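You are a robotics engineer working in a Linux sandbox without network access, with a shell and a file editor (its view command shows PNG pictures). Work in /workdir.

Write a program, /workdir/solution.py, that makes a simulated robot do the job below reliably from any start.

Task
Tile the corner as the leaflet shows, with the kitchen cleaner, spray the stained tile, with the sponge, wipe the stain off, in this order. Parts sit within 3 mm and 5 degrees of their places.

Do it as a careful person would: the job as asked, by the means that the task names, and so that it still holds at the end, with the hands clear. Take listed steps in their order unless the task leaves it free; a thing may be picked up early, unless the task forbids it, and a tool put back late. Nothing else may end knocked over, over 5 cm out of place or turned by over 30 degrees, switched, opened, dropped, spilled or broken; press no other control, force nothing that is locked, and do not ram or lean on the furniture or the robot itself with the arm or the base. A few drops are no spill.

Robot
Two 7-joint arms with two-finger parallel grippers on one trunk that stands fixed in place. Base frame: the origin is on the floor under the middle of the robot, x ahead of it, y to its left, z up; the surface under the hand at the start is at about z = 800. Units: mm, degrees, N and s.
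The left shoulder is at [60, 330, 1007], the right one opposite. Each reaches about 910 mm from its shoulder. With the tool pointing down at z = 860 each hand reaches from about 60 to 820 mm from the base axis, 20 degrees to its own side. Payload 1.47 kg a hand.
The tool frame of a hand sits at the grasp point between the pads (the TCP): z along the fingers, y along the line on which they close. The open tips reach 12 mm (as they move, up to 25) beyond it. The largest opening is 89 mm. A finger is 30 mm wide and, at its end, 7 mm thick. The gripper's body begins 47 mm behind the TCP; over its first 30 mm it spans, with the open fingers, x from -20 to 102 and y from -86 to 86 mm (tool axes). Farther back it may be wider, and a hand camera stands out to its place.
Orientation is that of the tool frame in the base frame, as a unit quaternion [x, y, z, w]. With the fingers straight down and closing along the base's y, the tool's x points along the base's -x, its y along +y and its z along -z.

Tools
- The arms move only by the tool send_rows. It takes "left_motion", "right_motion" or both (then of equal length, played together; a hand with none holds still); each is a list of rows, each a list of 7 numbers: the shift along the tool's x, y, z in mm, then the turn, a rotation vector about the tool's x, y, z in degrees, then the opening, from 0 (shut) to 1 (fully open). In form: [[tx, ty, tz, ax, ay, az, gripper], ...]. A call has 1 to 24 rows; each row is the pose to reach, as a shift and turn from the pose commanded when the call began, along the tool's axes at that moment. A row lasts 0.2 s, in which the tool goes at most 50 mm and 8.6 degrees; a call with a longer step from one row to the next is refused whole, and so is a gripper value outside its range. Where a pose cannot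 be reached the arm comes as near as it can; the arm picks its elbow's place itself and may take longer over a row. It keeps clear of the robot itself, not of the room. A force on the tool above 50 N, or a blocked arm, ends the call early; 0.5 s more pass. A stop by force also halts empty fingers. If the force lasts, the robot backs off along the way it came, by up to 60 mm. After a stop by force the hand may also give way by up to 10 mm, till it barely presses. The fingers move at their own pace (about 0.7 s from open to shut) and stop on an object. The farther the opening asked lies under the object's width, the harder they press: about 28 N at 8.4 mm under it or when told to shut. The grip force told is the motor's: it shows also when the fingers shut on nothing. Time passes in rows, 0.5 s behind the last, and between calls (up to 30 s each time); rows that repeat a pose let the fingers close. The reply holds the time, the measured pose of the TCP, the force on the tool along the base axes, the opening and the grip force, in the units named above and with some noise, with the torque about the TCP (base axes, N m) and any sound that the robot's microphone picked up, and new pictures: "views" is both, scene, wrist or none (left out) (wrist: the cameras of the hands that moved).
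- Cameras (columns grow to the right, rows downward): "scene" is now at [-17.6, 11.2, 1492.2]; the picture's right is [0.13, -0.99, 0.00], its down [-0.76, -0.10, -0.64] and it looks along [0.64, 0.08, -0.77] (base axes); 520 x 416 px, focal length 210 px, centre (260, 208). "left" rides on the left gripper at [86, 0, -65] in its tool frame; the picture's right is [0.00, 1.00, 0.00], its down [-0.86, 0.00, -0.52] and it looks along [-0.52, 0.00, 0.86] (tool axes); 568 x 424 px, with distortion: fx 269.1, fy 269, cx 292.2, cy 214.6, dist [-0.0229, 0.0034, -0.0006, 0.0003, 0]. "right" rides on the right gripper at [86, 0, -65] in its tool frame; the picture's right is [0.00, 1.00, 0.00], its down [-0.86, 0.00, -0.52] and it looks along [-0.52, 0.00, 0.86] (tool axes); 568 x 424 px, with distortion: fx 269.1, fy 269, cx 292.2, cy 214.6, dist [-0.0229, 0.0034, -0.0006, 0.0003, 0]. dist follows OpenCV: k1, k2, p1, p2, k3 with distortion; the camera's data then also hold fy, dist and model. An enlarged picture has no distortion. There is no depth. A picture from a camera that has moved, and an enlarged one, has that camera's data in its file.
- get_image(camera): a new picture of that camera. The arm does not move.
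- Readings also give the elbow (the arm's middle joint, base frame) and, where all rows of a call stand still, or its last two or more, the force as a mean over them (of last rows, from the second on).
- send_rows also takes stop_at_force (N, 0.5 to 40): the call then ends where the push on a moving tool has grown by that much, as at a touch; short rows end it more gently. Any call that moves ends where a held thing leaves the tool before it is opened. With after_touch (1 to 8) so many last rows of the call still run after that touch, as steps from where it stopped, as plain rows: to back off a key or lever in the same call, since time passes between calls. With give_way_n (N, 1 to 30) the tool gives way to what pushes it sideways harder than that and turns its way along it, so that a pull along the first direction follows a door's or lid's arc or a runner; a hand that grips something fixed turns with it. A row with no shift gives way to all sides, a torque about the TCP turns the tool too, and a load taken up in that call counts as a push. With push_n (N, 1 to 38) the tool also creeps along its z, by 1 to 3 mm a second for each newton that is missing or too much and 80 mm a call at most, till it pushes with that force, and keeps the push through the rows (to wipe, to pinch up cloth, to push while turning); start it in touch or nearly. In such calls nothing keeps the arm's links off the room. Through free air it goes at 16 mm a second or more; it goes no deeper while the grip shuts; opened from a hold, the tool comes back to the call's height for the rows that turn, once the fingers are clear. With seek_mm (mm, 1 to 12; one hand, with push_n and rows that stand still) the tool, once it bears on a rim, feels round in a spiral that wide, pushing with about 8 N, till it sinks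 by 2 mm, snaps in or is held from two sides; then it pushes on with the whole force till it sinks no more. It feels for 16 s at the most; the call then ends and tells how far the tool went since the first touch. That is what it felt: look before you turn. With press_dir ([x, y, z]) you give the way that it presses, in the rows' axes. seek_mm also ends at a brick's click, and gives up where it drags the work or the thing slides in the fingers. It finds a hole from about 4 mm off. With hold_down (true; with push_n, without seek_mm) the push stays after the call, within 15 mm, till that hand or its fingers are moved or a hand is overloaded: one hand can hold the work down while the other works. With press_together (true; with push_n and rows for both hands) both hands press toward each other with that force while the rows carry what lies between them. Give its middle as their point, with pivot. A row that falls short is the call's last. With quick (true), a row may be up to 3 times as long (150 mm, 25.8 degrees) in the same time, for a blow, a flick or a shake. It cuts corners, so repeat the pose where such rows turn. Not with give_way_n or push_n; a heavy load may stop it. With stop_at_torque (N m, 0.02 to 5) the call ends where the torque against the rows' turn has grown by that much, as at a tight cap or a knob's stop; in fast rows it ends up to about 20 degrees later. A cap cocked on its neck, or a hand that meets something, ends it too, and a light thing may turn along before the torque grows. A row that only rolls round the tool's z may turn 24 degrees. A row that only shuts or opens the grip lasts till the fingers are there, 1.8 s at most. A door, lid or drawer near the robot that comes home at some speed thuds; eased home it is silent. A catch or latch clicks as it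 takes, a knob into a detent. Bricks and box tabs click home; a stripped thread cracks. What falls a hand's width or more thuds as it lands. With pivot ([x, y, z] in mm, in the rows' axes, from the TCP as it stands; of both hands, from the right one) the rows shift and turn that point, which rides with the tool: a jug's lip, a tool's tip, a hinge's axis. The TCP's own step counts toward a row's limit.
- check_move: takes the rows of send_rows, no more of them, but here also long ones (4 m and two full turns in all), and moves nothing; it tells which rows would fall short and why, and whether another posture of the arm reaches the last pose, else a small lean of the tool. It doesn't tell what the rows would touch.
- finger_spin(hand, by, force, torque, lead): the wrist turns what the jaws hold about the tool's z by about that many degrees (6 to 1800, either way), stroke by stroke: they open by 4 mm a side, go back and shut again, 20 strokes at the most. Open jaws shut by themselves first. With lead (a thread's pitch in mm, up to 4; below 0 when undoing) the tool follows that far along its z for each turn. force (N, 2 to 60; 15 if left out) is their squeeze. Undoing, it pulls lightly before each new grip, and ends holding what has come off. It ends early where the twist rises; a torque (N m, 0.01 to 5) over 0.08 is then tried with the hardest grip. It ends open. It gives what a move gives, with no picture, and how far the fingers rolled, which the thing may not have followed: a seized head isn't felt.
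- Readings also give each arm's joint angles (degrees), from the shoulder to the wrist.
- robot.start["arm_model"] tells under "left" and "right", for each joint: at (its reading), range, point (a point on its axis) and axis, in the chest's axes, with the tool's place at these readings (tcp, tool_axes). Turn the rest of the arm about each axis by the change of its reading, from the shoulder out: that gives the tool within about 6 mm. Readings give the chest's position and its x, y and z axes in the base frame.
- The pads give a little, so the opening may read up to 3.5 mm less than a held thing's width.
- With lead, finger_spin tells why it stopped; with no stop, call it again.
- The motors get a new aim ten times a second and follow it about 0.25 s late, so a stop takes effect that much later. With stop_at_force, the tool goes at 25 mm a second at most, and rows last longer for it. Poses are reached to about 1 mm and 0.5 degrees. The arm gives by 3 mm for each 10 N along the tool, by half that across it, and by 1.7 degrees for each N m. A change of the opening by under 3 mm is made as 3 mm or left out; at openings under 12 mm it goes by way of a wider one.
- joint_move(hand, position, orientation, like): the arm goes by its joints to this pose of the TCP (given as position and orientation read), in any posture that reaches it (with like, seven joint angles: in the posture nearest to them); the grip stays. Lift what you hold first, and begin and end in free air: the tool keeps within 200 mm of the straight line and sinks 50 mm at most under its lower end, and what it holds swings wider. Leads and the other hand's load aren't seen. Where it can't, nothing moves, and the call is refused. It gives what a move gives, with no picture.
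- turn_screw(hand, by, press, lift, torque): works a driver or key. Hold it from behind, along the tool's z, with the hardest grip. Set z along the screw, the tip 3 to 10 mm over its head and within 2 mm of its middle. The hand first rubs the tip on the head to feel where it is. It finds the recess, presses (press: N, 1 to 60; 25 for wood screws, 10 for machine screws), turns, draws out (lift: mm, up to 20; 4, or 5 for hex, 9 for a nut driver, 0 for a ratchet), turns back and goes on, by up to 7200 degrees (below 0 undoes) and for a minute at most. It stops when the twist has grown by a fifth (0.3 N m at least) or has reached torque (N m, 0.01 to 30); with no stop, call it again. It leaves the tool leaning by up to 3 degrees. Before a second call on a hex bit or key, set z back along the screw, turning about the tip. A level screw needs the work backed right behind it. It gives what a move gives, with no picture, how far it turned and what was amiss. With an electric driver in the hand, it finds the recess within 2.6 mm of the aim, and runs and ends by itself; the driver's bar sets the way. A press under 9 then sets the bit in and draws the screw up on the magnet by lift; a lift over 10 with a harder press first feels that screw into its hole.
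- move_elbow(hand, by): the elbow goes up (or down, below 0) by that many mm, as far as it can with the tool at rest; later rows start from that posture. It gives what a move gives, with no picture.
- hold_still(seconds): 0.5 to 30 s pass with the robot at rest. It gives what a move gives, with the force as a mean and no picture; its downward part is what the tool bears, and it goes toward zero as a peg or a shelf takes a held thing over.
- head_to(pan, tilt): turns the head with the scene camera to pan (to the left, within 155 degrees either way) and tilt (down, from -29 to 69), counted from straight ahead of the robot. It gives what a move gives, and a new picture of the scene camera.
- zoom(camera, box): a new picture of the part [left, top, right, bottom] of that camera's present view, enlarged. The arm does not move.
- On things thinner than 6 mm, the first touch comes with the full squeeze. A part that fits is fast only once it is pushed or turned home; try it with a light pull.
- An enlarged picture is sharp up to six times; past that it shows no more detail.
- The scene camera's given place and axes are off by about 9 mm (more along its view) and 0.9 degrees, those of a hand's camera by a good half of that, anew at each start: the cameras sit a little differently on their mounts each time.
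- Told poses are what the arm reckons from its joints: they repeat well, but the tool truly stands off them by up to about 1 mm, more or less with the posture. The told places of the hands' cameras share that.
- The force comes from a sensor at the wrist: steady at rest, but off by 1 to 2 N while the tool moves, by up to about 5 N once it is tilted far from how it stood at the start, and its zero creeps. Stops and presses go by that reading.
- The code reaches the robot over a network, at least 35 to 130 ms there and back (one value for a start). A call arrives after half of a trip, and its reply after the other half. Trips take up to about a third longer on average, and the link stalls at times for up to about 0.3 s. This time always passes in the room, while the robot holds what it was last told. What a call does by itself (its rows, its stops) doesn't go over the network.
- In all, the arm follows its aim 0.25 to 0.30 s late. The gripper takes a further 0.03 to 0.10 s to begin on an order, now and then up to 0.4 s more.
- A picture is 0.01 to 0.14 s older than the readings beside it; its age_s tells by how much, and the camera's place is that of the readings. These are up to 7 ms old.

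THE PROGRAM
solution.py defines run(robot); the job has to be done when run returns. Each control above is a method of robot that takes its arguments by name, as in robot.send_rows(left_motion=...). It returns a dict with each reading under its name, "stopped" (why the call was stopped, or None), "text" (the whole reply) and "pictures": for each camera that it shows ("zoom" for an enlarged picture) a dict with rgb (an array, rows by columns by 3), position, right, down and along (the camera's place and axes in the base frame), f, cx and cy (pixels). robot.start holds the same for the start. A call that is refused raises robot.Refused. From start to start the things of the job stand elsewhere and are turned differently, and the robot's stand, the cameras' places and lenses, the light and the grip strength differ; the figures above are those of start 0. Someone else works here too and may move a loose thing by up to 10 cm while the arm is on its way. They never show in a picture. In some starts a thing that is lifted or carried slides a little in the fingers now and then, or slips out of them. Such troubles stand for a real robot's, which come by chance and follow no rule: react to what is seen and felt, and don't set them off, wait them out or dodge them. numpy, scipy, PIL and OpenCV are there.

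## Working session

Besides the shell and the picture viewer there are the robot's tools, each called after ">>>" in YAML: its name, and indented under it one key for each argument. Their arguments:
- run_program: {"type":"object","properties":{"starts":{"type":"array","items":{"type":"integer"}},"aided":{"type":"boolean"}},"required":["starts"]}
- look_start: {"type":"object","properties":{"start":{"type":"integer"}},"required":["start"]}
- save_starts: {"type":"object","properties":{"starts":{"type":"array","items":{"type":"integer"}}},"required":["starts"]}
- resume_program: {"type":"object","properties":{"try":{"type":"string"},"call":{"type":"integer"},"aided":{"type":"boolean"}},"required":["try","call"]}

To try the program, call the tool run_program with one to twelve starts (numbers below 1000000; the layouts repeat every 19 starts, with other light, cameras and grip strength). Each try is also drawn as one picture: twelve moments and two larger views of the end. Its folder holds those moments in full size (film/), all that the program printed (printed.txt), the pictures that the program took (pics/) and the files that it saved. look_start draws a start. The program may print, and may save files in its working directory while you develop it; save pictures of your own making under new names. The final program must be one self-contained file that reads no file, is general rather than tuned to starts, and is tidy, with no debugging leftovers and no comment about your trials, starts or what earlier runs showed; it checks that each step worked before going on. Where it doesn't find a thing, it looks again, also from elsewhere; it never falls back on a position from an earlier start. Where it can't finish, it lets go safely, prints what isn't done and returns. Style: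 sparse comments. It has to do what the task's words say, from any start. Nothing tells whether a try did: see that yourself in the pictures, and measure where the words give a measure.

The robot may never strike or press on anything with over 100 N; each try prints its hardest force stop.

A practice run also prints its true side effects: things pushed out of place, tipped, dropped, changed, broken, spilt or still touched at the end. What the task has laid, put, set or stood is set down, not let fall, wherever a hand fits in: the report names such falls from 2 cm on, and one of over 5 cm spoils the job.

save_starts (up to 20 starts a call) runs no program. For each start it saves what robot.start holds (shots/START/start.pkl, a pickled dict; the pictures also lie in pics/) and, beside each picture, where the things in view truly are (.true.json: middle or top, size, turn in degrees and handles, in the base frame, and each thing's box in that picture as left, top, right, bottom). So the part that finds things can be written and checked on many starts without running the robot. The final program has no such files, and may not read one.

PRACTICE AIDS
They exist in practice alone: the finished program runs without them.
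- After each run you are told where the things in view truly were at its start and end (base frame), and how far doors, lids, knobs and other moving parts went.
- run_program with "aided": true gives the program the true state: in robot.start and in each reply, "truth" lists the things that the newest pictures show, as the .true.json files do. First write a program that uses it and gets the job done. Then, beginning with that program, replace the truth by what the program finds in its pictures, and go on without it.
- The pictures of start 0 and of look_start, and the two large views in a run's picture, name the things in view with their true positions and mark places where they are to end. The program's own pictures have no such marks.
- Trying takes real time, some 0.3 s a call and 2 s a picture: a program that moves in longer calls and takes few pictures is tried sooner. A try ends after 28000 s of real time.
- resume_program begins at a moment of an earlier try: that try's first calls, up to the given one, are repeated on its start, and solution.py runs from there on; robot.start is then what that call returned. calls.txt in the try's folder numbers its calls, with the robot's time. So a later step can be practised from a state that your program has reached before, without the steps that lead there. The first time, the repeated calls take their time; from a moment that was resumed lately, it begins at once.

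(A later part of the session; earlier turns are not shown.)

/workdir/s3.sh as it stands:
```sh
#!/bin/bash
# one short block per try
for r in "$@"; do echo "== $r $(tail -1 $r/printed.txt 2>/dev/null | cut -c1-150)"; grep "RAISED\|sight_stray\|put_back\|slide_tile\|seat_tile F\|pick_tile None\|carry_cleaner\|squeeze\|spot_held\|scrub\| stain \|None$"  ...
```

>>> run_program:
  starts: [294,264,302,303,304,305,306,307,308,309,310,311]

```text
start 294: the program ran to its end; ended at 989 s after 502 calls; force stops 0; side effects: none; picture: runs/114_start294/film.png
truly, at the start (base frame, mm): white floor tile middle [335.0, 385.0, 824.0], turned 0.0 degrees; white floor tile middle [308.0, 255.0, 824.0], turned -90.0 degrees; white floor tile middle [308.0, -39.0, 824.0], turned -90.0 degrees; white floor tile middle [308.0, -186.0, 824.0], turned -90.0 degrees; grey floor tile middle [482.0, 365.0, 824.0], turned 0.0 degrees; grey floor tile middle [482.0, 435.0, 824.0], turned 0.0 degrees; grey floor tile middle [308.0, 108.0, 824.0], turned -90.0 degrees; skirting tile middle [529.0, -186.0, 863.0], turned -90.0 degrees; stained tile middle [385.0, -186.0, 863.0], turned -90.0 degrees; skirting tile middle [433.0, -186.0, 863.0], turned -90.0 degrees; skirting tile middle [481.0, -186.0, 863.0], turned -90.0 degrees; kitchen cleaner middle [804.0, -290.0, 935.0], turned 96.0 degrees; sponge middle [675.0, -209.0, 816.0]; corner panel middle [456.0, 110.0, 873.0], turned -90.0 degrees; tiling board middle [405.0, 90.0, 816.0], turned -90.0 degrees; spray head middle [771.0, 72.0, 945.0], turned -97.0 degrees
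truly, at the end (base frame, mm): white floor tile middle [450.0, 261.0, 840.0], turned -180.0 degrees; white floor tile middle [450.0, 203.0, 840.0], turned 180.0 degrees; white floor tile middle [450.0, -29.0, 840.0], turned 0.0 degrees; white floor tile middle [450.0, 29.0, 840.0], turned 0.0 degrees; grey floor tile middle [490.0, 116.0, 840.0], turned -90.0 degrees; grey floor tile middle [450.0, 116.0, 840.0], turned -90.0 degrees; grey floor tile middle [412.0, 116.0, 840.0], turned -90.0 degrees; skirting tile middle [451.0, -65.0, 873.0], turned 180.0 degrees; stained tile middle [515.0, 116.0, 873.0], turned -90.0 degrees; skirting tile middle [515.0, 231.0, 873.0], turned -90.0 degrees; skirting tile middle [515.0, 0.0, 873.0], turned -90.0 degrees; kitchen cleaner middle [803.0, -289.0, 935.0], turned 96.0 degrees; sponge middle [673.0, -209.0, 816.0]; tiling leaflet middle [469.0, -525.0, 933.0], turned -110.0 degrees
truly, parts that move: kitchen cleaner trigger turns from 0 (shut) to 20 (open) degrees: -0 at the start, -0 to 20 on the way, -0 at the end; soap dispenser pump slides from 0 (shut) to 13 (open) mm: -0 at the start, -0 to -0 on the way, -0 at the end

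start 264: the program ran to its end; ended at 1181 s after 572 calls; force stops 0; side effects: none; picture: runs/114_start264/film.png
truly, at the start (base frame, mm): white floor tile middle [335.0, 235.0, 824.0], turned 0.0 degrees; white floor tile middle [308.0, 105.0, 824.0], turned -90.0 degrees; white floor tile middle [308.0, -189.0, 824.0], turned -90.0 degrees; white floor tile middle [308.0, -336.0, 824.0], turned -90.0 degrees; grey floor tile middle [482.0, 215.0, 824.0], turned 0.0 degrees; grey floor tile middle [482.0, 285.0, 824.0], turned 0.0 degrees; grey floor tile middle [308.0, -42.0, 824.0], turned -90.0 degrees; skirting tile middle [529.0, -336.0, 863.0], turned -90.0 degrees; stained tile middle [385.0, -336.0, 863.0], turned -90.0 degrees; skirting tile middle [433.0, -336.0, 863.0], turned -90.0 degrees; skirting tile middle [481.0, -336.0, 863.0], turned -90.0 degrees; kitchen cleaner middle [801.0, -349.0, 935.0], turned 86.0 degrees; sponge middle [620.0, -346.0, 816.0]; corner panel middle [456.0, -40.0, 873.0], turned -90.0 degrees; tiling leaflet middle [469.0, -675.0, 933.0], turned -110.0 degrees; tiling board middle [405.0, -60.0, 816.0], turned -90.0 degrees
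truly, at the end (base frame, mm): white floor tile middle [451.0, 110.0, 840.0], turned 180.0 degrees; white floor tile middle [451.0, 53.0, 840.0], turned -180.0 degrees; white floor tile middle [451.0, -179.0, 840.0], turned 0.0 degrees; white floor tile middle [450.0, -121.0, 840.0], turned 0.0 degrees; grey floor tile middle [489.0, -34.0, 840.0], turned -90.0 degrees; grey floor tile middle [451.0, -34.0, 840.0], turned -90.0 degrees; grey floor tile middle [412.0, -34.0, 840.0], turned -90.0 degrees; skirting tile middle [451.0, -215.0, 873.0], turned 180.0 degrees; stained tile middle [515.0, -34.0, 873.0], turned -90.0 degrees; skirting tile middle [515.0, -150.0, 873.0], turned -90.0 degrees; kitchen cleaner middle [802.0, -351.0, 935.0], turned 85.0 degrees; sponge middle [617.0, -347.0, 816.0]; tiling leaflet middle [469.0, -675.0, 933.0], turned -110.0 degrees
truly, parts that move: blue trigger turns from 0 (shut) to 30 (open) degrees: -0 at the start, -0 to -0 on the way, -0 at the end; kitchen cleaner trigger turns from 0 (shut) to 20 (open) degrees: -0 at the start, -0 to 20 on the way, -0 at the end; left double base unit door turns from 0 (shut) to 108 (open) degrees: 0 at the start, 0 to 0 on the way, 0 at the end; top drawer slides from 0 (shut) to 475 (open) mm: 0 at the start, 0 to 0 on the way, 0 at the end; second drawer slides from 0 (shut) to 475 (open) mm: 0 at the start, 0 to 0 on the way, 0 at the end; soap dispenser pump slides from 0 (shut) to 13 (open) mm: -0 at the start, -0 to -0 on the way, -0 at the end

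start 302: the program ran to its end; ended at 989 s after 504 calls; force stops 0; side effects: none; picture: runs/114_start302/film.png
truly, at the start (base frame, mm): white floor tile middle [335.0, 235.0, 824.0], turned 0.0 degrees; white floor tile middle [308.0, 105.0, 824.0], turned -90.0 degrees; white floor tile middle [308.0, -189.0, 824.0], turned -90.0 degrees; white floor tile middle [308.0, -336.0, 824.0], turned -90.0 degrees; grey floor tile middle [482.0, 215.0, 824.0], turned 0.0 degrees; grey floor tile middle [482.0, 285.0, 824.0], turned 0.0 degrees; grey floor tile middle [308.0, -42.0, 824.0], turned -90.0 degrees; skirting tile middle [529.0, -336.0, 863.0], turned -90.0 degrees; stained tile middle [385.0, -336.0, 863.0], turned -90.0 degrees; skirting tile middle [433.0, -336.0, 863.0], turned -90.0 degrees; skirting tile middle [481.0, -336.0, 863.0], turned -90.0 degrees; kitchen cleaner middle [801.0, -349.0, 935.0], turned 86.0 degrees; sponge middle [620.0, -346.0, 816.0]; corner panel middle [456.0, -40.0, 873.0], turned -90.0 degrees; tiling board middle [405.0, -60.0, 816.0], turned -90.0 degrees; tiling leaflet middle [469.0, -675.0, 933.0], turned -110.0 degrees
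truly, at the end (base frame, mm): white floor tile middle [450.0, 111.0, 840.0], turned 180.0 degrees; white floor tile middle [450.0, 53.0, 840.0], turned 180.0 degrees; white floor tile middle [451.0, -179.0, 840.0], turned 0.0 degrees; white floor tile middle [450.0, -121.0, 840.0], turned 0.0 degrees; grey floor tile middle [490.0, -34.0, 840.0], turned -90.0 degrees; grey floor tile middle [450.0, -34.0, 840.0], turned -90.0 degrees; grey floor tile middle [412.0, -34.0, 840.0], turned -90.0 degrees; skirting tile middle [451.0, -215.0, 873.0], turned 180.0 degrees; stained tile middle [515.0, -34.0, 873.0], turned -90.0 degrees; skirting tile middle [515.0, -150.0, 873.0], turned -90.0 degrees; kitchen cleaner middle [796.0, -348.0, 935.0], turned 84.0 degrees; sponge middle [618.0, -347.0, 816.0]; tiling leaflet middle [469.0, -675.0, 933.0], turned -110.0 degrees
truly, parts that move: blue trigger turns from 0 (shut) to 30 (open) degrees: -0 at the start, -0 to -0 on the way, -0 at the end; kitchen cleaner trigger turns from 0 (shut) to 20 (open) degrees: -0 at the start, -0 to 20 on the way, -0 at the end; left double base unit door turns from 0 (shut) to 108 (open) degrees: 0 at the start, 0 to 0 on the way, 0 at the end; top drawer slides from 0 (shut) to 475 (open) mm: 0 at the start, 0 to 0 on the way, 0 at the end; second drawer slides from 0 (shut) to 475 (open) mm: 0 at the start, 0 to 0 on the way, 0 at the end; soap dispenser pump slides from 0 (shut) to 13 (open) mm: -0 at the start, -0 to -0 on the way, -0 at the end

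start 303: the program ran to its end; ended at 1071 s after 536 calls; force stops 0; side effects: none; picture: runs/114_start303/film.png
truly, at the start (base frame, mm): white floor tile middle [335.0, 235.0, 824.0], turned 0.0 degrees; white floor tile middle [308.0, 105.0, 824.0], turned -90.0 degrees; white floor tile middle [308.0, -189.0, 824.0], turned -90.0 degrees; white floor tile middle [308.0, -336.0, 824.0], turned -90.0 degrees; grey floor tile middle [482.0, 215.0, 824.0], turned 0.0 degrees; grey floor tile middle [482.0, 285.0, 824.0], turned 0.0 degrees; grey floor tile middle [308.0, -42.0, 824.0], turned -90.0 degrees; skirting tile middle [529.0, -336.0, 863.0], turned -90.0 degrees; stained tile middle [385.0, -336.0, 863.0], turned -90.0 degrees; skirting tile middle [433.0, -336.0, 863.0], turned -90.0 degrees; skirting tile middle [481.0, -336.0, 863.0], turned -90.0 degrees; kitchen cleaner middle [819.0, -416.0, 935.0], turned -82.0 degrees; sponge middle [664.0, -371.0, 816.0]; corner panel middle [456.0, -40.0, 873.0], turned -90.0 degrees; tiling board middle [405.0, -60.0, 816.0], turned -90.0 degrees; tiling leaflet middle [470.0, -675.0, 933.0], turned -110.0 degrees
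truly, at the end (base frame, mm): white floor tile middle [451.0, 111.0, 840.0], turned 180.0 degrees; white floor tile middle [451.0, 53.0, 840.0], turned 180.0 degrees; white floor tile middle [451.0, -179.0, 840.0], turned 0.0 degrees; white floor tile middle [450.0, -121.0, 840.0], turned 0.0 degrees; grey floor tile middle [489.0, -34.0, 840.0], turned -90.0 degrees; grey floor tile middle [451.0, -34.0, 840.0], turned -90.0 degrees; grey floor tile middle [412.0, -34.0, 840.0], turned -90.0 degrees; skirting tile middle [451.0, -215.0, 873.0], turned -180.0 degrees; stained tile middle [515.0, -33.0, 873.0], turned -90.0 degrees; skirting tile middle [515.0, 82.0, 873.0], turned -90.0 degrees; skirting tile middle [515.0, -150.0, 873.0], turned -90.0 degrees; kitchen cleaner middle [821.0, -416.0, 935.0], turned -82.0 degrees; sponge middle [665.0, -371.0, 816.0]; tiling leaflet middle [470.0, -675.0, 933.0], turned -110.0 degrees
truly, parts that move: blue nozzle turns from 0 (shut) to 90 (open) degrees: 0 at the start, 0 to 0 on the way, 0 at the end; kitchen cleaner trigger turns from 0 (shut) to 20 (open) degrees: -0 at the start, -0 to 20 on the way, -0 at the end; left double base unit door turns from 0 (shut) to 108 (open) degrees: 0 at the start, 0 to 0 on the way, 0 at the end; top drawer slides from 0 (shut) to 475 (open) mm: 0 at the start, 0 to 0 on the way, 0 at the end; second drawer slides from 0 (shut) to 475 (open) mm: 0 at the start, 0 to 0 on the way, 0 at the end; blue trigger turns from 0 (shut) to 30 (open) degrees: -0 at the start, -0 to -0 on the way, -0 at the end; soap dispenser pump slides from 0 (shut) to 13 (open) mm: -0 at the start, -0 to -0 on the way, -0 at the end

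start 304: the program ran to its end; ended at 1099 s after 562 calls; force stops 0; side effects: none; picture: runs/114_start304/film.png
truly, at the start (base frame, mm): white floor tile middle [285.0, 435.0, 824.0], turned 0.0 degrees; white floor tile middle [258.0, 305.0, 824.0], turned -90.0 degrees; white floor tile middle [258.0, 11.0, 824.0], turned -90.0 degrees; white floor tile middle [258.0, -136.0, 824.0], turned -90.0 degrees; grey floor tile middle [432.0, 415.0, 824.0], turned 0.0 degrees; grey floor tile middle [432.0, 485.0, 824.0], turned 0.0 degrees; grey floor tile middle [258.0, 158.0, 824.0], turned -90.0 degrees; skirting tile middle [479.0, -136.0, 863.0], turned -90.0 degrees; stained tile middle [335.0, -136.0, 863.0], turned -90.0 degrees; skirting tile middle [383.0, -136.0, 863.0], turned -90.0 degrees; skirting tile middle [431.0, -136.0, 863.0], turned -90.0 degrees; kitchen cleaner middle [779.0, -246.0, 935.0], turned -78.0 degrees; sponge middle [586.0, -158.0, 816.0]; corner panel middle [406.0, 160.0, 873.0], turned -90.0 degrees; blue nozzle middle [728.0, 173.0, 1068.0], turned to 0.0 degrees (shut 0.0, open 90.0); spray head middle [721.0, 122.0, 945.0], turned -97.0 degrees
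truly, at the end (base frame, mm): white floor tile middle [401.0, 311.0, 840.0], turned -180.0 degrees; white floor tile middle [401.0, 253.0, 840.0], turned 180.0 degrees; white floor tile middle [401.0, 21.0, 840.0], turned 0.0 degrees; white floor tile middle [400.0, 79.0, 840.0], turned 0.0 degrees; grey floor tile middle [440.0, 166.0, 840.0], turned -90.0 degrees; grey floor tile middle [401.0, 167.0, 840.0], turned -90.0 degrees; grey floor tile middle [362.0, 166.0, 840.0], turned -90.0 degrees; skirting tile middle [400.0, -15.0, 873.0], turned 180.0 degrees; stained tile middle [465.0, 166.0, 873.0], turned -90.0 degrees; skirting tile middle [465.0, 282.0, 873.0], turned -90.0 degrees; skirting tile middle [465.0, 50.0, 873.0], turned -90.0 degrees; kitchen cleaner middle [782.0, -245.0, 935.0], turned -79.0 degrees; sponge middle [587.0, -158.0, 816.0]; tiling leaflet middle [419.0, -475.0, 933.0], turned -110.0 degrees
truly, parts that move: blue nozzle turns from 0 (shut) to 90 (open) degrees: 0 at the start, 0 to 0 on the way, 0 at the end; left double base unit door turns from 0 (shut) to 108 (open) degrees: 0 at the start, 0 to 0 on the way, 0 at the end; second drawer slides from 0 (shut) to 475 (open) mm: 0 at the start, 0 to 0 on the way, 0 at the end; blue trigger turns from 0 (shut) to 30 (open) degrees: -0 at the start, -0 to -0 on the way, -0 at the end; kitchen cleaner trigger turns from 0 (shut) to 20 (open) degrees: -0 at the start, -0 to 20 on the way, -0 at the end; soap dispenser pump slides from 0 (shut) to 13 (open) mm: -0 at the start, -0 to -0 on the way, -0 at the end

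start 305: the program ran to its end; ended at 1052 s after 526 calls; force stops 0; side effects: none; picture: runs/114_start305/film.png
truly, at the start (base frame, mm): white floor tile middle [285.0, 285.0, 824.0], turned 0.0 degrees; white floor tile middle [258.0, 155.0, 824.0], turned -90.0 degrees; white floor tile middle [258.0, -139.0, 824.0], turned -90.0 degrees; white floor tile middle [258.0, -286.0, 824.0], turned -90.0 degrees; grey floor tile middle [432.0, 265.0, 824.0], turned 0.0 degrees; grey floor tile middle [432.0, 335.0, 824.0], turned 0.0 degrees; grey floor tile middle [258.0, 8.0, 824.0], turned -90.0 degrees; skirting tile middle [479.0, -286.0, 863.0], turned -90.0 degrees; stained tile middle [335.0, -286.0, 863.0], turned -90.0 degrees; skirting tile middle [383.0, -286.0, 863.0], turned -90.0 degrees; skirting tile middle [431.0, -286.0, 863.0], turned -90.0 degrees; kitchen cleaner middle [810.0, -401.0, 935.0], turned -3.0 degrees; sponge middle [620.0, -327.0, 816.0]; corner panel middle [406.0, 10.0, 873.0], turned -90.0 degrees; tiling board middle [355.0, -10.0, 816.0], turned -90.0 degrees; blue nozzle middle [728.0, 23.0, 1068.0], turned to 0.0 degrees (shut 0.0, open 90.0)
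truly, at the end (base frame, mm): white floor tile middle [400.0, 161.0, 840.0], turned 180.0 degrees; white floor tile middle [400.0, 103.0, 840.0], turned 180.0 degrees; white floor tile middle [401.0, -129.0, 840.0], turned 0.0 degrees; white floor tile middle [400.0, -71.0, 840.0], turned 0.0 degrees; grey floor tile middle [439.0, 16.0, 840.0], turned -90.0 degrees; grey floor tile middle [401.0, 16.0, 840.0], turned -90.0 degrees; grey floor tile middle [362.0, 16.0, 840.0], turned -90.0 degrees; skirting tile middle [401.0, -165.0, 873.0], turned 180.0 degrees; stained tile middle [465.0, 16.0, 873.0], turned -90.0 degrees; skirting tile middle [465.0, 132.0, 873.0], turned -90.0 degrees; skirting tile middle [465.0, -100.0, 873.0], turned -90.0 degrees; kitchen cleaner middle [810.0, -402.0, 935.0], turned -3.0 degrees; sponge middle [619.0, -328.0, 816.0]; tiling leaflet middle [419.0, -625.0, 933.0], turned -110.0 degrees
truly, parts that move: blue nozzle turns from 0 (shut) to 90 (open) degrees: 0 at the start, 0 to 0 on the way, 0 at the end; blue trigger turns from 0 (shut) to 30 (open) degrees: -0 at the start, -0 to -0 on the way, -0 at the end; left double base unit door turns from 0 (shut) to 108 (open) degrees: 0 at the start, 0 to 0 on the way, 0 at the end; top drawer slides from 0 (shut) to 475 (open) mm: 0 at the start, 0 to 0 on the way, 0 at the end; second drawer slides from 0 (shut) to 475 (open) mm: 0 at the start, 0 to 0 on the way, 0 at the end; kitchen cleaner trigger turns from 0 (shut) to 20 (open) degrees: -0 at the start, -0 to 20 on the way, -0 at the end; soap dispenser pump slides from 0 (shut) to 13 (open) mm: -0 at the start, -0 to -0 on the way, -0 at the end

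start 306: the program ran to its end; ended at 976 s after 494 calls; force stops 0; side effects: none; picture: runs/114_start306/film.png
truly, at the start (base frame, mm): white floor tile middle [385.0, 335.0, 824.0], turned 0.0 degrees; white floor tile middle [358.0, 205.0, 824.0], turned -90.0 degrees; white floor tile middle [358.0, -89.0, 824.0], turned -90.0 degrees; white floor tile middle [358.0, -236.0, 824.0], turned -90.0 degrees; grey floor tile middle [532.0, 315.0, 824.0], turned 0.0 degrees; grey floor tile middle [532.0, 385.0, 824.0], turned 0.0 degrees; grey floor tile middle [358.0, 58.0, 824.0], turned -90.0 degrees; skirting tile middle [579.0, -236.0, 863.0], turned -90.0 degrees; stained tile middle [435.0, -236.0, 863.0], turned -90.0 degrees; skirting tile middle [483.0, -236.0, 863.0], turned -90.0 degrees; skirting tile middle [531.0, -236.0, 863.0], turned -90.0 degrees; kitchen cleaner middle [886.0, -303.0, 935.0], turned 90.0 degrees; sponge middle [757.0, -279.0, 816.0]; corner panel middle [506.0, 60.0, 873.0], turned -90.0 degrees; tiling board middle [455.0, 40.0, 816.0], turned -90.0 degrees; blue nozzle middle [828.0, 73.0, 1068.0], turned to 0.0 degrees (shut 0.0, open 90.0)
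truly, at the end (base frame, mm): white floor tile middle [500.0, 211.0, 840.0], turned 180.0 degrees; white floor tile middle [500.0, 153.0, 840.0], turned 180.0 degrees; white floor tile middle [501.0, -79.0, 840.0], turned 0.0 degrees; white floor tile middle [500.0, -21.0, 840.0], turned 0.0 degrees; grey floor tile middle [540.0, 66.0, 840.0], turned -90.0 degrees; grey floor tile middle [500.0, 66.0, 840.0], turned -90.0 degrees; grey floor tile middle [462.0, 66.0, 840.0], turned -90.0 degrees; skirting tile middle [501.0, -115.0, 873.0], turned 180.0 degrees; stained tile middle [565.0, 66.0, 873.0], turned -90.0 degrees; skirting tile middle [565.0, 182.0, 873.0], turned -90.0 degrees; skirting tile middle [565.0, -50.0, 873.0], turned -90.0 degrees; kitchen cleaner middle [881.0, -302.0, 935.0], turned 88.0 degrees; tiling leaflet middle [516.0, -576.0, 933.0], turned -111.0 degrees
truly, parts that move: blue nozzle turns from 0 (shut) to 90 (open) degrees: 0 at the start, 0 to 0 on the way, 0 at the end; blue trigger turns from 0 (shut) to 30 (open) degrees: -0 at the start, -0 to -0 on the way, -0 at the end; left double base unit door turns from 0 (shut) to 108 (open) degrees: 0 at the start, 0 to 0 on the way, 0 at the end; top drawer slides from 0 (shut) to 475 (open) mm: 0 at the start, 0 to 0 on the way, 0 at the end; second drawer slides from 0 (shut) to 475 (open) mm: 0 at the start, 0 to 0 on the way, 0 at the end; kitchen cleaner trigger turns from 0 (shut) to 20 (open) degrees: -0 at the start, -0 to 20 on the way, -0 at the end; soap dispenser pump slides from 0 (shut) to 13 (open) mm: -0 at the start, -0 to -0 on the way, -0 at the end

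start 307: the program ran to its end; ended at 1038 s after 523 calls; force stops 0; side effects: none; picture: runs/114_start307/film.png
truly, at the start (base frame, mm): white floor tile middle [385.0, 335.0, 824.0], turned 0.0 degrees; white floor tile middle [358.0, 205.0, 824.0], turned -90.0 degrees; white floor tile middle [358.0, -89.0, 824.0], turned -90.0 degrees; white floor tile middle [358.0, -236.0, 824.0], turned -90.0 degrees; grey floor tile middle [532.0, 315.0, 824.0], turned 0.0 degrees; grey floor tile middle [532.0, 385.0, 824.0], turned 0.0 degrees; grey floor tile middle [358.0, 58.0, 824.0], turned -90.0 degrees; skirting tile middle [579.0, -236.0, 863.0], turned -90.0 degrees; stained tile middle [435.0, -236.0, 863.0], turned -90.0 degrees; skirting tile middle [483.0, -236.0, 863.0], turned -90.0 degrees; skirting tile middle [531.0, -236.0, 863.0], turned -90.0 degrees; kitchen cleaner middle [870.0, -322.0, 935.0], turned 87.0 degrees; sponge middle [714.0, -258.0, 816.0]; corner panel middle [506.0, 60.0, 873.0], turned -90.0 degrees; tiling board middle [455.0, 40.0, 816.0], turned -90.0 degrees
truly, at the end (base frame, mm): white floor tile middle [500.0, 211.0, 840.0], turned -180.0 degrees; white floor tile middle [501.0, 153.0, 840.0], turned 180.0 degrees; white floor tile middle [500.0, -79.0, 840.0], turned 0.0 degrees; white floor tile middle [501.0, -21.0, 840.0], turned 0.0 degrees; grey floor tile middle [540.0, 66.0, 840.0], turned -90.0 degrees; grey floor tile middle [501.0, 66.0, 840.0], turned -90.0 degrees; grey floor tile middle [462.0, 66.0, 840.0], turned -90.0 degrees; skirting tile middle [501.0, -115.0, 873.0], turned 180.0 degrees; stained tile middle [565.0, 66.0, 873.0], turned -90.0 degrees; skirting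 tile middle [565.0, 182.0, 873.0], turned -90.0 degrees; skirting tile middle [565.0, -50.0, 873.0], turned -90.0 degrees; kitchen cleaner middle [867.0, -322.0, 935.0], turned 86.0 degrees; sponge middle [712.0, -258.0, 816.0]; tiling leaflet middle [519.0, -576.0, 933.0], turned -110.0 degrees
truly, parts that move: blue nozzle turns from 0 (shut) to 90 (open) degrees: 0 at the start, 0 to 0 on the way, 0 at the end; left double base unit door turns from 0 (shut) to 108 (open) degrees: 0 at the start, 0 to 0 on the way, 0 at the end; second drawer slides from 0 (shut) to 475 (open) mm: 0 at the start, 0 to 0 on the way, 0 at the end; blue trigger turns from 0 (shut) to 30 (open) degrees: -0 at the start, -0 to -0 on the way, -0 at the end; kitchen cleaner trigger turns from 0 (shut) to 20 (open) degrees: -0 at the start, -0 to 20 on the way, -0 at the end; soap dispenser pump slides from 0 (shut) to 13 (open) mm: -0 at the start, -0 to -0 on the way, -0 at the end

start 308: the program ran to its end; ended at 1066 s after 531 calls; force stops 0; side effects: none; picture: runs/114_start308/film.png
truly, at the start (base frame, mm): white floor tile middle [285.0, 385.0, 824.0], turned 0.0 degrees; white floor tile middle [258.0, 255.0, 824.0], turned -90.0 degrees; white floor tile middle [258.0, -39.0, 824.0], turned -90.0 degrees; white floor tile middle [258.0, -186.0, 824.0], turned -90.0 degrees; grey floor tile middle [432.0, 365.0, 824.0], turned 0.0 degrees; grey floor tile middle [432.0, 435.0, 824.0], turned 0.0 degrees; grey floor tile middle [258.0, 108.0, 824.0], turned -90.0 degrees; skirting tile middle [479.0, -186.0, 863.0], turned -90.0 degrees; stained tile middle [335.0, -186.0, 863.0], turned -90.0 degrees; skirting tile middle [383.0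, -186.0, 863.0], turned -90.0 degrees; skirting tile middle [431.0, -186.0, 863.0], turned -90.0 degrees; kitchen cleaner middle [838.0, -321.0, 935.0], turned -37.0 degrees; sponge middle [661.0, -200.0, 816.0]; corner panel middle [406.0, 110.0, 873.0], turned -90.0 degrees; tiling board middle [355.0, 90.0, 816.0], turned -90.0 degrees; blue nozzle middle [728.0, 123.0, 1068.0], turned to 0.0 degrees (shut 0.0, open 90.0)
truly, at the end (base frame, mm): white floor tile middle [400.0, 261.0, 840.0], turned -180.0 degrees; white floor tile middle [400.0, 203.0, 840.0], turned 180.0 degrees; white floor tile middle [400.0, -29.0, 840.0], turned 0.0 degrees; white floor tile middle [400.0, 29.0, 840.0], turned 0.0 degrees; grey floor tile middle [440.0, 116.0, 840.0], turned -90.0 degrees; grey floor tile middle [401.0, 116.0, 840.0], turned -90.0 degrees; grey floor tile middle [362.0, 116.0, 840.0], turned -90.0 degrees; skirting tile middle [400.0, -65.0, 873.0], turned 180.0 degrees; stained tile middle [465.0, 115.0, 873.0], turned -90.0 degrees; skirting tile middle [465.0, 232.0, 873.0], turned -90.0 degrees; skirting tile middle [465.0, -1.0, 873.0], turned -90.0 degrees; kitchen cleaner middle [837.0, -324.0, 935.0], turned -38.0 degrees; sponge middle [661.0, -200.0, 816.0]; tiling leaflet middle [419.0, -525.0, 933.0], turned -110.0 degrees
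truly, parts that move: blue nozzle turns from 0 (shut) to 90 (open) degrees: 0 at the start, 0 to 0 on the way, 0 at the end; left double base unit door turns from 0 (shut) to 108 (open) degrees: 0 at the start, 0 to 0 on the way, 0 at the end; blue trigger turns from 0 (shut) to 30 (open) degrees: -0 at the start, -0 to -0 on the way, -0 at the end; kitchen cleaner trigger turns from 0 (shut) to 20 (open) degrees: -0 at the start, -0 to 20 on the way, -0 at the end; soap dispenser pump slides from 0 (shut) to 13 (open) mm: -0 at the start, -0 to -0 on the way, -0 at the end

start 309: the program ran to its end; ended at 1105 s after 556 calls; force stops 0; side effects: none; picture: runs/114_start309/film.png
truly, at the start (base frame, mm): white floor tile middle [285.0, 435.0, 824.0], turned 0.0 degrees; white floor tile middle [258.0, 305.0, 824.0], turned -90.0 degrees; white floor tile middle [258.0, 11.0, 824.0], turned -90.0 degrees; white floor tile middle [258.0, -136.0, 824.0], turned -90.0 degrees; grey floor tile middle [432.0, 415.0, 824.0], turned 0.0 degrees; grey floor tile middle [432.0, 485.0, 824.0], turned 0.0 degrees; grey floor tile middle [258.0, 158.0, 824.0], turned -90.0 degrees; skirting tile middle [479.0, -136.0, 863.0], turned -90.0 degrees; stained tile middle [335.0, -136.0, 863.0], turned -90.0 degrees; skirting tile middle [383.0, -136.0, 863.0], turned -90.0 degrees; skirting tile middle [431.0, -136.0, 863.0], turned -90.0 degrees; kitchen cleaner middle [803.0, -278.0, 935.0], turned -18.0 degrees; sponge middle [675.0, -148.0, 816.0]; corner panel middle [406.0, 160.0, 873.0], turned -90.0 degrees; tiling board middle [355.0, 140.0, 816.0], turned -90.0 degrees; spray head middle [721.0, 122.0, 945.0], turned -97.0 degrees
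truly, at the end (base frame, mm): white floor tile middle [400.0, 311.0, 840.0], turned -180.0 degrees; white floor tile middle [401.0, 253.0, 840.0], turned -180.0 degrees; white floor tile middle [400.0, 21.0, 840.0], turned 0.0 degrees; white floor tile middle [400.0, 79.0, 840.0], turned 0.0 degrees; grey floor tile middle [440.0, 166.0, 840.0], turned -90.0 degrees; grey floor tile middle [401.0, 166.0, 840.0], turned -90.0 degrees; grey floor tile middle [362.0, 166.0, 840.0], turned -90.0 degrees; skirting tile middle [401.0, -15.0, 873.0], turned 180.0 degrees; stained tile middle [465.0, 165.0, 873.0], turned -90.0 degrees; skirting tile middle [465.0, 282.0, 873.0], turned -90.0 degrees; skirting tile middle [465.0, 50.0, 873.0], turned -90.0 degrees; kitchen cleaner middle [802.0, -276.0, 935.0], turned -18.0 degrees; sponge middle [675.0, -147.0, 816.0]; tiling leaflet middle [419.0, -475.0, 933.0], turned -110.0 degrees
truly, parts that move: left double base unit door turns from 0 (shut) to 108 (open) degrees: 0 at the start, 0 to 0 on the way, 0 at the end; second drawer slides from 0 (shut) to 475 (open) mm: 0 at the start, 0 to 0 on the way, 0 at the end; blue trigger turns from 0 (shut) to 30 (open) degrees: -0 at the start, -0 to -0 on the way, -0 at the end; soap dispenser pump slides from 0 (shut) to 13 (open) mm: -0 at the start, -0 to -0 on the way, -0 at the end; kitchen cleaner trigger turns from 0 (shut) to 20 (open) degrees: -0 at the start, -0 to 20 on the way, -0 at the end

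start 310: the program ran to its end; ended at 967 s after 496 calls; force stops 0; side effects: none; picture: runs/114_start310/film.png
truly, at the start (base frame, mm): white floor tile middle [285.0, 335.0, 824.0], turned 0.0 degrees; white floor tile middle [258.0, 205.0, 824.0], turned -90.0 degrees; white floor tile middle [258.0, -89.0, 824.0], turned -90.0 degrees; white floor tile middle [258.0, -236.0, 824.0], turned -90.0 degrees; grey floor tile middle [432.0, 315.0, 824.0], turned 0.0 degrees; grey floor tile middle [432.0, 385.0, 824.0], turned 0.0 degrees; grey floor tile middle [258.0, 58.0, 824.0], turned -90.0 degrees; skirting tile middle [479.0, -236.0, 863.0], turned -90.0 degrees; stained tile middle [335.0, -236.0, 863.0], turned -90.0 degrees; skirting tile middle [383.0, -236.0, 863.0], turned -90.0 degrees; skirting tile middle [431.0, -236.0, 863.0], turned -90.0 degrees; kitchen cleaner middle [787.0, -388.0, 935.0], turned 149.0 degrees; sponge middle [658.0, -297.0, 816.0]; corner panel middle [406.0, 60.0, 873.0], turned -90.0 degrees; blue nozzle middle [728.0, 73.0, 1068.0], turned to 0.0 degrees (shut 0.0, open 90.0); spray head middle [721.0, 22.0, 945.0], turned -97.0 degrees
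truly, at the end (base frame, mm): white floor tile middle [401.0, 211.0, 840.0], turned 180.0 degrees; white floor tile middle [400.0, 153.0, 840.0], turned 180.0 degrees; white floor tile middle [400.0, -79.0, 840.0], turned 0.0 degrees; white floor tile middle [400.0, -21.0, 840.0], turned 0.0 degrees; grey floor tile middle [440.0, 66.0, 840.0], turned -90.0 degrees; grey floor tile middle [400.0, 66.0, 840.0], turned -90.0 degrees; grey floor tile middle [362.0, 66.0, 840.0], turned -90.0 degrees; skirting tile middle [400.0, -115.0, 873.0], turned 180.0 degrees; stained tile middle [465.0, 66.0, 873.0], turned -90.0 degrees; skirting tile middle [465.0, 182.0, 873.0], turned -90.0 degrees; skirting tile middle [465.0, -50.0, 873.0], turned -90.0 degrees; kitchen cleaner middle [789.0, -387.0, 935.0], turned 150.0 degrees; sponge middle [658.0, -297.0, 816.0]; tiling leaflet middle [419.0, -575.0, 933.0], turned -110.0 degrees
truly, parts that move: blue nozzle turns from 0 (shut) to 90 (open) degrees: 0 at the start, 0 to 0 on the way, 0 at the end; left double base unit door turns from 0 (shut) to 108 (open) degrees: 0 at the start, 0 to 0 on the way, 0 at the end; blue trigger turns from 0 (shut) to 30 (open) degrees: -0 at the start, -0 to -0 on the way, -0 at the end; kitchen cleaner trigger turns from 0 (shut) to 20 (open) degrees: -0 at the start, -0 to 20 on the way, -0 at the end; soap dispenser pump slides from 0 (shut) to 13 (open) mm: -0 at the start, -0 to -0 on the way, -0 at the end

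start 311: the program ran to its end; ended at 1102 s after 528 calls; force stops 0; side effects: none; picture: runs/114_start311/film.png
truly, at the start (base frame, mm): white floor tile middle [285.0, 335.0, 824.0], turned 0.0 degrees; white floor tile middle [258.0, 205.0, 824.0], turned -90.0 degrees; white floor tile middle [258.0, -89.0, 824.0], turned -90.0 degrees; white floor tile middle [258.0, -236.0, 824.0], turned -90.0 degrees; grey floor tile middle [432.0, 315.0, 824.0], turned 0.0 degrees; grey floor tile middle [432.0, 385.0, 824.0], turned 0.0 degrees; grey floor tile middle [258.0, 58.0, 824.0], turned -90.0 degrees; skirting tile middle [479.0, -236.0, 863.0], turned -90.0 degrees; stained tile middle [335.0, -236.0, 863.0], turned -90.0 degrees; skirting tile middle [383.0, -236.0, 863.0], turned -90.0 degrees; skirting tile middle [431.0, -236.0, 863.0], turned -90.0 degrees; kitchen cleaner middle [788.0, -281.0, 935.0], turned -86.0 degrees; sponge middle [672.0, -258.0, 816.0]; corner panel middle [406.0, 60.0, 873.0], turned -90.0 degrees; tiling board middle [355.0, 40.0, 816.0], turned -90.0 degrees; blue nozzle middle [728.0, 73.0, 1068.0], turned to 0.0 degrees (shut 0.0, open 90.0)
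truly, at the end (base frame, mm): white floor tile middle [401.0, 211.0, 840.0], turned -180.0 degrees; white floor tile middle [400.0, 153.0, 840.0], turned -180.0 degrees; white floor tile middle [400.0, -79.0, 840.0], turned 0.0 degrees; white floor tile middle [400.0, -21.0, 840.0], turned 0.0 degrees; grey floor tile middle [439.0, 66.0, 840.0], turned -90.0 degrees; grey floor tile middle [401.0, 67.0, 840.0], turned -90.0 degrees; grey floor tile middle [362.0, 66.0, 840.0], turned -90.0 degrees; skirting tile middle [400.0, -115.0, 873.0], turned 180.0 degrees; stained tile middle [465.0, 66.0, 873.0], turned -90.0 degrees; skirting tile middle [465.0, 182.0, 873.0], turned -90.0 degrees; skirting tile middle [465.0, -50.0, 873.0], turned -90.0 degrees; kitchen cleaner middle [788.0, -280.0, 935.0], turned -86.0 degrees; sponge middle [671.0, -258.0, 816.0]; tiling leaflet middle [419.0, -575.0, 933.0], turned -110.0 degrees
truly, parts that move: blue nozzle turns from 0 (shut) to 90 (open) degrees: 0 at the start, 0 to 0 on the way, 0 at the end; blue trigger turns from 0 (shut) to 30 (open) degrees: -0 at the start, -0 to -0 on the way, -0 at the end; left double base unit door turns from 0 (shut) to 108 (open) degrees: 0 at the start, 0 to 0 on the way, 0 at the end; second drawer slides from 0 (shut) to 475 (open) mm: 0 at the start, 0 to 0 on the way, 0 at the end; kitchen cleaner trigger turns from 0 (shut) to 20 (open) degrees: -0 at the start, -0 to 20 on the way, -0 at the end; soap dispenser pump slides from 0 (shut) to 13 (open) mm: -0 at the start, -0 to -0 on the way, -0 at the end
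```

```bash
cd /workdir; W=420 ./s3.sh runs/114_start*; cat runs/114_start*/printed.txt | head; grep -c "sight_fallen" runs/114_*/dbg.txt | grep -v ":0"
```

```text
== runs/114_start264 
 lay_tile RAISED Slipped('the left hand lost what it held') [-142 114 70]; S [-142 122 -11 ] y60 r-2 p0 None #21; slide_tile [-0 83 119] by [0 10 0 ]; slide_tile [-0 148 120] by [-0 -10 0 ]; s218; s0; s0; s0; C 95 -94->25; H [1 0 1] -0.9; sq4; C 95 26->-94; scrub; s0;

== runs/114_start294 
 s191; s0; s0; s0; C 95 -84->25; H [1 -0 1] -0.7; sq4; C 95 25->-84; scrub; s0;

== runs/114_start302 
 s210; s0; s0; s0; C 95 -95->25; H [1 0 0 ] -0.2; sq4; C 95 27->-95; scrub; s0;

== runs/114_start303 
 s218; s0; s0; s0; C -95 98->109; C 0 109->25; H [0 0 0] -0.6; sq4; C 0 26->111; C -95 111->98; scrub; s0;

== runs/114_start304 
 slide_tile [-3 -140 120] by [1 -9 0 ]; s182; s0; s0; s0; C -95 102->117; C 0 116->25; H [0 0 -0] 0.5; sq4; C 0 26->119; C -95 119->102; scrub; s0;

== runs/114_start305 
 s193; s0; s0; s0; C 180 177->-46; C 0 -45->25; H [0 -0 0] -0.9; sq4; C 0 26->-48; C 180 -47->177; scrub; s0;

== runs/114_start306 
 s187; s0; s0; s0; C 95 -90->25; H [1 -0 -0] 0.1; sq4; C 95 25->-90; scrub; s0;

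== runs/114_start307 
 slide_tile [-4 83 119] by [1 9 0 ]; s217; s0; s0; s0; C 95 -92->25; H [0 0 1] -0.4; sq4; C 95 28->-92; scrub; s0;

== runs/114_start308 
 s216; s0; s0; s0; C 180 143->-45; C 0 -45->25; H [0 -0 2] -1.1; sq4; C 0 25->-47; C 180 -46->143; scrub; s0;

== runs/114_start309 
 slide_tile [-6 148 121] by [1 -9 0 ]; s182; s0; s1; s0; C 180 162->-42; C 0 -42->25; H [0 0 -0] -0.6; sq4; C 0 26->-44; C 180 -43->162; scrub; s0;

== runs/114_start310 
 s213; s0; s0; s0; C 0 -31->25; H [0 0 -1] -0.5; sq4; C 0 25->-31; scrub; s0;

== runs/114_start311 
 s190; s0; s0; s0; C -95 94->113; C 0 112->25; H [0 -0 -0] -0.4; sq4; C 0 26->115; C -95 115->94; scrub; s0;
```

```bash
cd /workdir; cat src/p_cleaner.py src/q_sponge.py
```

```text
COUNTER, GLAZE = -35, BACK - THICK
SHELF, STAIN, NOZZLE, TRIGGER = vec(390, -400, COUNTER), vec(GLAZE, 0, 38), vec(58, 0, 259), vec(15, 0, 204)
READY = 25  # The nozzle's heading at which the right hand gets round the bottle from behind.


@dataclass
class Thing:
    """Where a thing was last seen, and where it was first taken from."""
    p: np.ndarray
    yaw: float = 0
    home: tuple = None

    def taken(self):
        self.home = self.home or (self.p, self.yaw)

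    def is_at(self, p, yaw, period=360):
        return np.linalg.norm(self.p - p) < 20 and abs(wrap(self.yaw - yaw, period)) < 12


@dataclass
class Grasp:
    """A hold on the cleaner, in its own frame: the origin under its neck, x along its nozzle."""
    point: np.ndarray
    angle: float
    pitch: float
    opening: float
    width: float
    roll: float = 0

    def at(self, foot, heading):
        return foot + rot(Z, heading) @ self.point, tool(heading + self.angle, self.pitch)

    def way_in(self, arm, foot, heading):
        p, R = self.at(foot, heading)
        steep = tool(heading + self.angle + self.roll / 3, 60 + self.roll / 2)
        above = arm.within(vec(*(p - R[:, 2] * 130)[:2], foot[2] + 345), steep)
        return [(above, steep), *[(p - R[:, 2] * 110 + Z * 50, R)] * int(self.pitch < 35), (p - R[:, 2] * 75, R)]


def by_collar(angle):
    return Grasp(Z * 208 - level(angle) * 15, angle, 42, 43, 31)


def by_head(angle, pitch):
    return Grasp(Z * 256 - level(angle) * 8, angle, pitch, 60, 24)


BY_BODY = Grasp(vec(-16, 0, 112), 0, 15, 89, 56, -60)  # Held here, the bottle balances when it is tipped.


def sight_cleaner(arm, near, distance=230):
    """The foot and heading of the cleaner, seen from two sides and from close by."""
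    for offset in ((0, 0, 0), (-30, 130, 0), (-30, -130, 0), (-150, 0, 0)):
        foot = near + offset
        for _ in range(4):
            target = foot + Z * 235
            views = [arm.look_from(*gaze(target, tool(arm.bearing(target) + side, 50), distance, 21), height=foot[2] + 330)
                     for side in (24, -24)]
            found = spot_cleaner(views, foot, (150, 170))
            if found is None:
                break
            old, foot = foot, vec(*found[0][:2], near[2])
            if distance < 300 and np.linalg.norm(foot - old) < 25:
                return foot, found[1]
            distance = 230
        distance = 330
    raise Trouble('the kitchen cleaner was not found standing')


def take_cleaner(arm, grasp, cleaner):
    above, *way = grasp.way_in(arm, cleaner.p, cleaner.yaw)
    arm.swing(*above, grasp.roll)
    arm.follow(way, grasp.opening, step=30)
    p, R = grasp.at(cleaner.p, cleaner.yaw)
    if arm.touch(p, R, force=4, step=5) or abs(arm.grip(0) - grasp.width) > 4:
        raise Slipped('the cleaner could not be taken')
    cleaner.taken()
    arm.go(p + Z * 16, step=8)


def leave_cleaner(arm, grasp):
    arm.grip(grasp.opening)
    heading = heading_of(arm.aim_R) - grasp.angle
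    out = grasp.way_in(arm, arm.aim - rot(Z, heading) @ grasp.point, heading)[::-1]
    arm.go(*out[0], step=12)
    arm.follow(out[1:], step=30)


def set_cleaner(arm, grasp, foot, heading):
    p, R = grasp.at(foot, heading)
    arm.go(p + Z * 30, R, step=12, turn=5)
    if not arm.touch(p - Z * 12, force=6):
        raise Trouble('the cleaner found nothing to stand on')
    arm.grip(grasp.opening)
    # The bottle may have slid down till its head rests on the fingers.
    arm.touch(p, force=6)
    leave_cleaner(arm, grasp)


def carry_cleaner(arm, grasp, cleaner, goal):
    """Takes the cleaner to another foot and heading, over the walls if that is far."""
    take_cleaner(arm, grasp, cleaner)
    (p, P), (q, Q) = grasp.at(cleaner.p, cleaner.yaw), grasp.at(*goal)
    if np.linalg.norm(p - q) > 150:
        high = WALL_TOP + 40 + grasp.point[2]
        over = [vec(*(r - level(arm.bearing(r)) * 50 * (foot[2] < 0))[:2], high) for r, foot in ((p, cleaner.p), (q, goal[0]))]
        arm.follow([(p + Z * 60, P), (over[0], P), (over[1], Q), (q + Z * 60, Q)], step=20, turn=4)
    set_cleaner(arm, grasp, *goal)


def far_grasp(arm, foot, heading):
    """How to hold the cleaner at arm's length: by its collar from the side, where the head is out of the way, else by its head."""
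    angle = wrap(arm.bearing(foot) - heading)
    if 45 < abs(angle) < 125:
        return by_collar(np.sign(angle) * 95)
    return by_head(180 * (abs(angle) > 90), 40)


def nearer(foot):
    """A place on the panel where the hand reaches round the cleaner more easily."""
    return vec(foot[0], max(foot[1] - 60, -100), TILE)


def next_move(arm, foot, heading, goal, wanted):
    """The grasp, foot and heading that bring the cleaner nearer to its goal. On the panel the hand keeps to easy headings."""
    if foot[2] == COUNTER:
        grasp = far_grasp(arm, foot, heading)
        if goal[2] == COUNTER:
            return grasp, goal, wanted
        off = wrap(arm.bearing(goal) + 28 - grasp.angle - wanted)
        return (grasp, goal, wanted) if abs(off) < 58 else (grasp, nearer(goal), wanted + off - np.sign(off) * 58)
    if goal[2] == COUNTER:
        grasp = far_grasp(arm, goal, wanted)
        off = wrap(arm.bearing(foot) + 28 - grasp.angle - heading)
        if abs(off) < 70:
            return grasp, goal, wanted
        goal, wanted = nearer(foot), heading + off - np.sign(off) * 56
    angle = min((0, 180), key=lambda a: max(abs(wrap(h + a - arm.bearing(goal))) for h in (heading, wanted)))
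    return by_head(angle, 60), goal, wanted


def bring_cleaner(arm, cleaner, goal, wanted):
    """Moves the cleaner till it is seen standing at the goal with about the wanted heading."""
    for _ in range(10):
        if cleaner.is_at(goal, wanted):
            return
        grasp, *to = next_move(arm, cleaner.p, cleaner.yaw, goal, wanted)
        try:
            carry_cleaner(arm, grasp, cleaner, to)
            near = to[0]
        except Slipped:
            near = min(cleaner.p, to[0], key=lambda p: np.linalg.norm((p - arm.p)[:2]))
            leave_cleaner(arm, grasp)
        cleaner.p, cleaner.yaw = sight_cleaner(arm, near)
    raise Trouble('the cleaner could not be brought to its place')


def squeeze(arm, p, R):
    """Works the trigger at this pose; tells how often it clicked."""
    back, clicks = arm.aim, 0
    if not arm.touch(p, R, force=8, step=8):
        for _ in range(4):
            arm.grip(0)
            clicks += 'click' in arm.reply['text']
            arm.grip(76)
    arm.resync()
    arm.go(back, step=20)
    return clicks


def spray(right, left, cleaner):
    """Tips the cleaner toward the stain with one hand while the other works its trigger; tells how often it sprayed."""
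    B = rot(Z, np.degrees(np.arcsin((right.origin[1] - 75) / 350))) @ rot(Y, 50)
    tipped, grasp, clicks = STAIN - B @ (NOZZLE + X * 190), BY_BODY, 0
    take_cleaner(right, grasp, cleaner)
    p, R = grasp.at(cleaner.p, cleaner.yaw)
    aside = vec(p[0] - 120, (tipped + B @ grasp.point)[1] - 15, 185), tool(10, 35)
    right.follow([(p + Z * 35, R), aside, (tipped + B @ grasp.point, B @ tool(0, grasp.pitch))], step=15, turn=4)
    Q = B @ tool(-90, 20)
    q = tipped + B @ TRIGGER - Q[:, 2] * 10
    way = [(q - Q[:, 2] * 120 + Z * 100, tool(-100, 70)), (q - Q[:, 2] * 95, Q)]
    try:
        left.follow(way, 80)
        for _ in range(4):
            found = spot_held(left.look(), tipped, B)
            if found is None:
                break
            grasp = replace(grasp, point=(right.aim - found[0]) @ B @ rot(Y, found[1]), pitch=grasp.pitch - found[1])
            right.go(tipped + B @ grasp.point, B @ tool(0, grasp.pitch), step=5, turn=2)
            if np.linalg.norm(found[0] + B @ rot(Y, found[1]) @ TRIGGER - tipped - B @ TRIGGER) < 6:
                clicks += squeeze(left, q, Q)
            if clicks > 2:
                break
    finally:
        left.go(*way[0])
        left.park()
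        if right.held:
            p, R = grasp.at(cleaner.p, cleaner.yaw)
            right.follow([aside, (p + Z * 35, R)], step=15, turn=4)
            set_cleaner(right, grasp, cleaner.p, cleaner.yaw)
    return clicks


def spray_stain(right, left, cleaner):
    """Fetches the cleaner onto the tiled floor, where it can be taken by its body, sprays and puts it back."""
    cleaner.p, cleaner.yaw = sight_cleaner(right, cleaner.p, 330)
    stand, clicks = vec(-6, np.clip(40 - right.origin[1], -60, 100), TILE), 0
    for _ in range(4):
        bring_cleaner(right, cleaner, stand, READY)
        try:
            clicks += spray(right, left, cleaner)
        except Slipped:
            leave_cleaner(right, BY_BODY)
        cleaner.p, cleaner.yaw = sight_cleaner(right, stand)
        if clicks > 2:
            break
    bring_cleaner(right, cleaner, *cleaner.home)
    if not clicks:
        raise Trouble('the cleaner would not spray')


SPONGE, LEAFLET_EDGE = (90, 60, 32), -440


def sight_sponge(arm, near):
    """The middle of the sponge's top and its yaw."""
    for offset in ((0, 0, 0), (-20, 110, 0), (-20, -110, 0), (110, 0, 0), (-110, 0, 0)):
        p = near + offset
        for _ in range(4):
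            view = arm.look_from(*gaze(p, tool(arm.bearing(p), 45), 380), height=260)
            found = spot_sponge(view, p, (190, 190))
            if found is None:
                break
            old, p = p, found[0]
            if np.linalg.norm(p - old) < 25:
                return found
    raise Trouble('the sponge was not found')


def sponge_hold(arm, top, yaw, cleaner):
    """The hand's pose on the sponge: tipped back, which lifts the camera over the wall, and leaning off the cleaner and the leaflet."""
    away = (top - cleaner) * (1, 1, 0)
    bearing = arm.bearing(top) - 45
    heading = bearing + wrap(yaw - bearing, 180)
    wrist = top - level(heading) * 150
    R = leaning(Y, np.clip((LEAFLET_EDGE + 75 - wrist[1]) / 3.5, 0, 16)) @ tool(heading, 65)
    R = leaning(unit(away), np.clip((150 - np.linalg.norm(away)) / 2.5, 0, 12)) @ R
    return top - Z * 20 - R[:, 2] * tip(45), R


def scrub(arm):
    """Rubs the end of the sponge to and fro over the stain."""
    R = tool(0, 65)
    p = vec(GLAZE - SPONGE[0] / 2, 0, TILE + 4 + SPONGE[2] - 20) - R[:, 2] * tip(45)
    arm.hop(p - X * 16, R, height=190)
    if not arm.feel(X, 16, 14, force=3):
        raise Slipped('the sponge did not meet the tile')
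    for _ in range(2):
        strokes = [(0, 35, 0), (0, -35, 0), (0, -35, 11), (0, 35, 11), (0, 35, 22), (0, -35, 22), (0, 0, 0)]
        start = vec(arm.aim[0], *p[1:])
        arm.follow([(start + d, R) for d in strokes], step=18, push_n=6, press_dir=(R.T @ X).tolist())
    arm.go(p - X * 30 + Z * 20, R, step=15)
    arm.shift(-X * 5)


def wipe_stain(arm, sponge, cleaner):
    """Takes the sponge, scrubs the stain and lays the sponge back, till it is seen lying there."""
    near, wiped = sponge.p, False
    for _ in range(7):
        sponge.p, sponge.yaw = sight_sponge(arm, near)
        if wiped and sponge.is_at(*sponge.home, 180):
            return
        p, R = sponge_hold(arm, sponge.p, sponge.yaw, cleaner.p)
        try:
            arm.hop(p + Z * 45, R, 74, height=190)
            if arm.touch(p, force=8, step=5) or not (arm.grip(42) and arm.held):
                raise Slipped('the sponge could not be taken')
            sponge.taken()
            arm.shift(Z * 45, step=10)
            if not wiped:
                scrub(arm)
                wiped = True
            near, yaw = sponge.home
            turn = rot(Z, wrap(yaw - sponge.yaw, 180))
            arm.set_down(near + turn @ (p - sponge.p), turn @ R, 30)
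        except Slipped:
            near = vec(*arm.p[:2], (TILE if on_panel(arm.p) else COUNTER) + SPONGE[2])
            arm.let_go()
    raise Trouble('the sponge could not be handled')


def stain_left(arm):
    view = arm.look_from(vec(-70, 0, 105), tool(180))
    return stain(view, vec(GLAZE, 0, SEATED_TOP - HEIGHT / 2), vec(-Y, Z, -X).T)


def persist(arms, step):
    """Runs a step that finds its things anew; after a trouble it clears the hands and begins again."""
    for _ in range(2):
        with suppress(Trouble):
            return step()
        for arm in arms:
            arm.clear()
    return step()


def clean_tile(right, left):
    cleaner, sponge = Thing(SHELF), Thing(vec(240, -335, COUNTER + SPONGE[2]))
    for _ in range(3):
        persist((left, right), lambda: spray_stain(right, left, cleaner))
        persist((right,), lambda: wipe_stain(right, sponge, cleaner))
        right_skirting(right, Slot(vec(BACK, 0, RIB), -X, Y))
        if stain_left(right) < STAINED:
            return
    raise Trouble('the stain would not come off')
```

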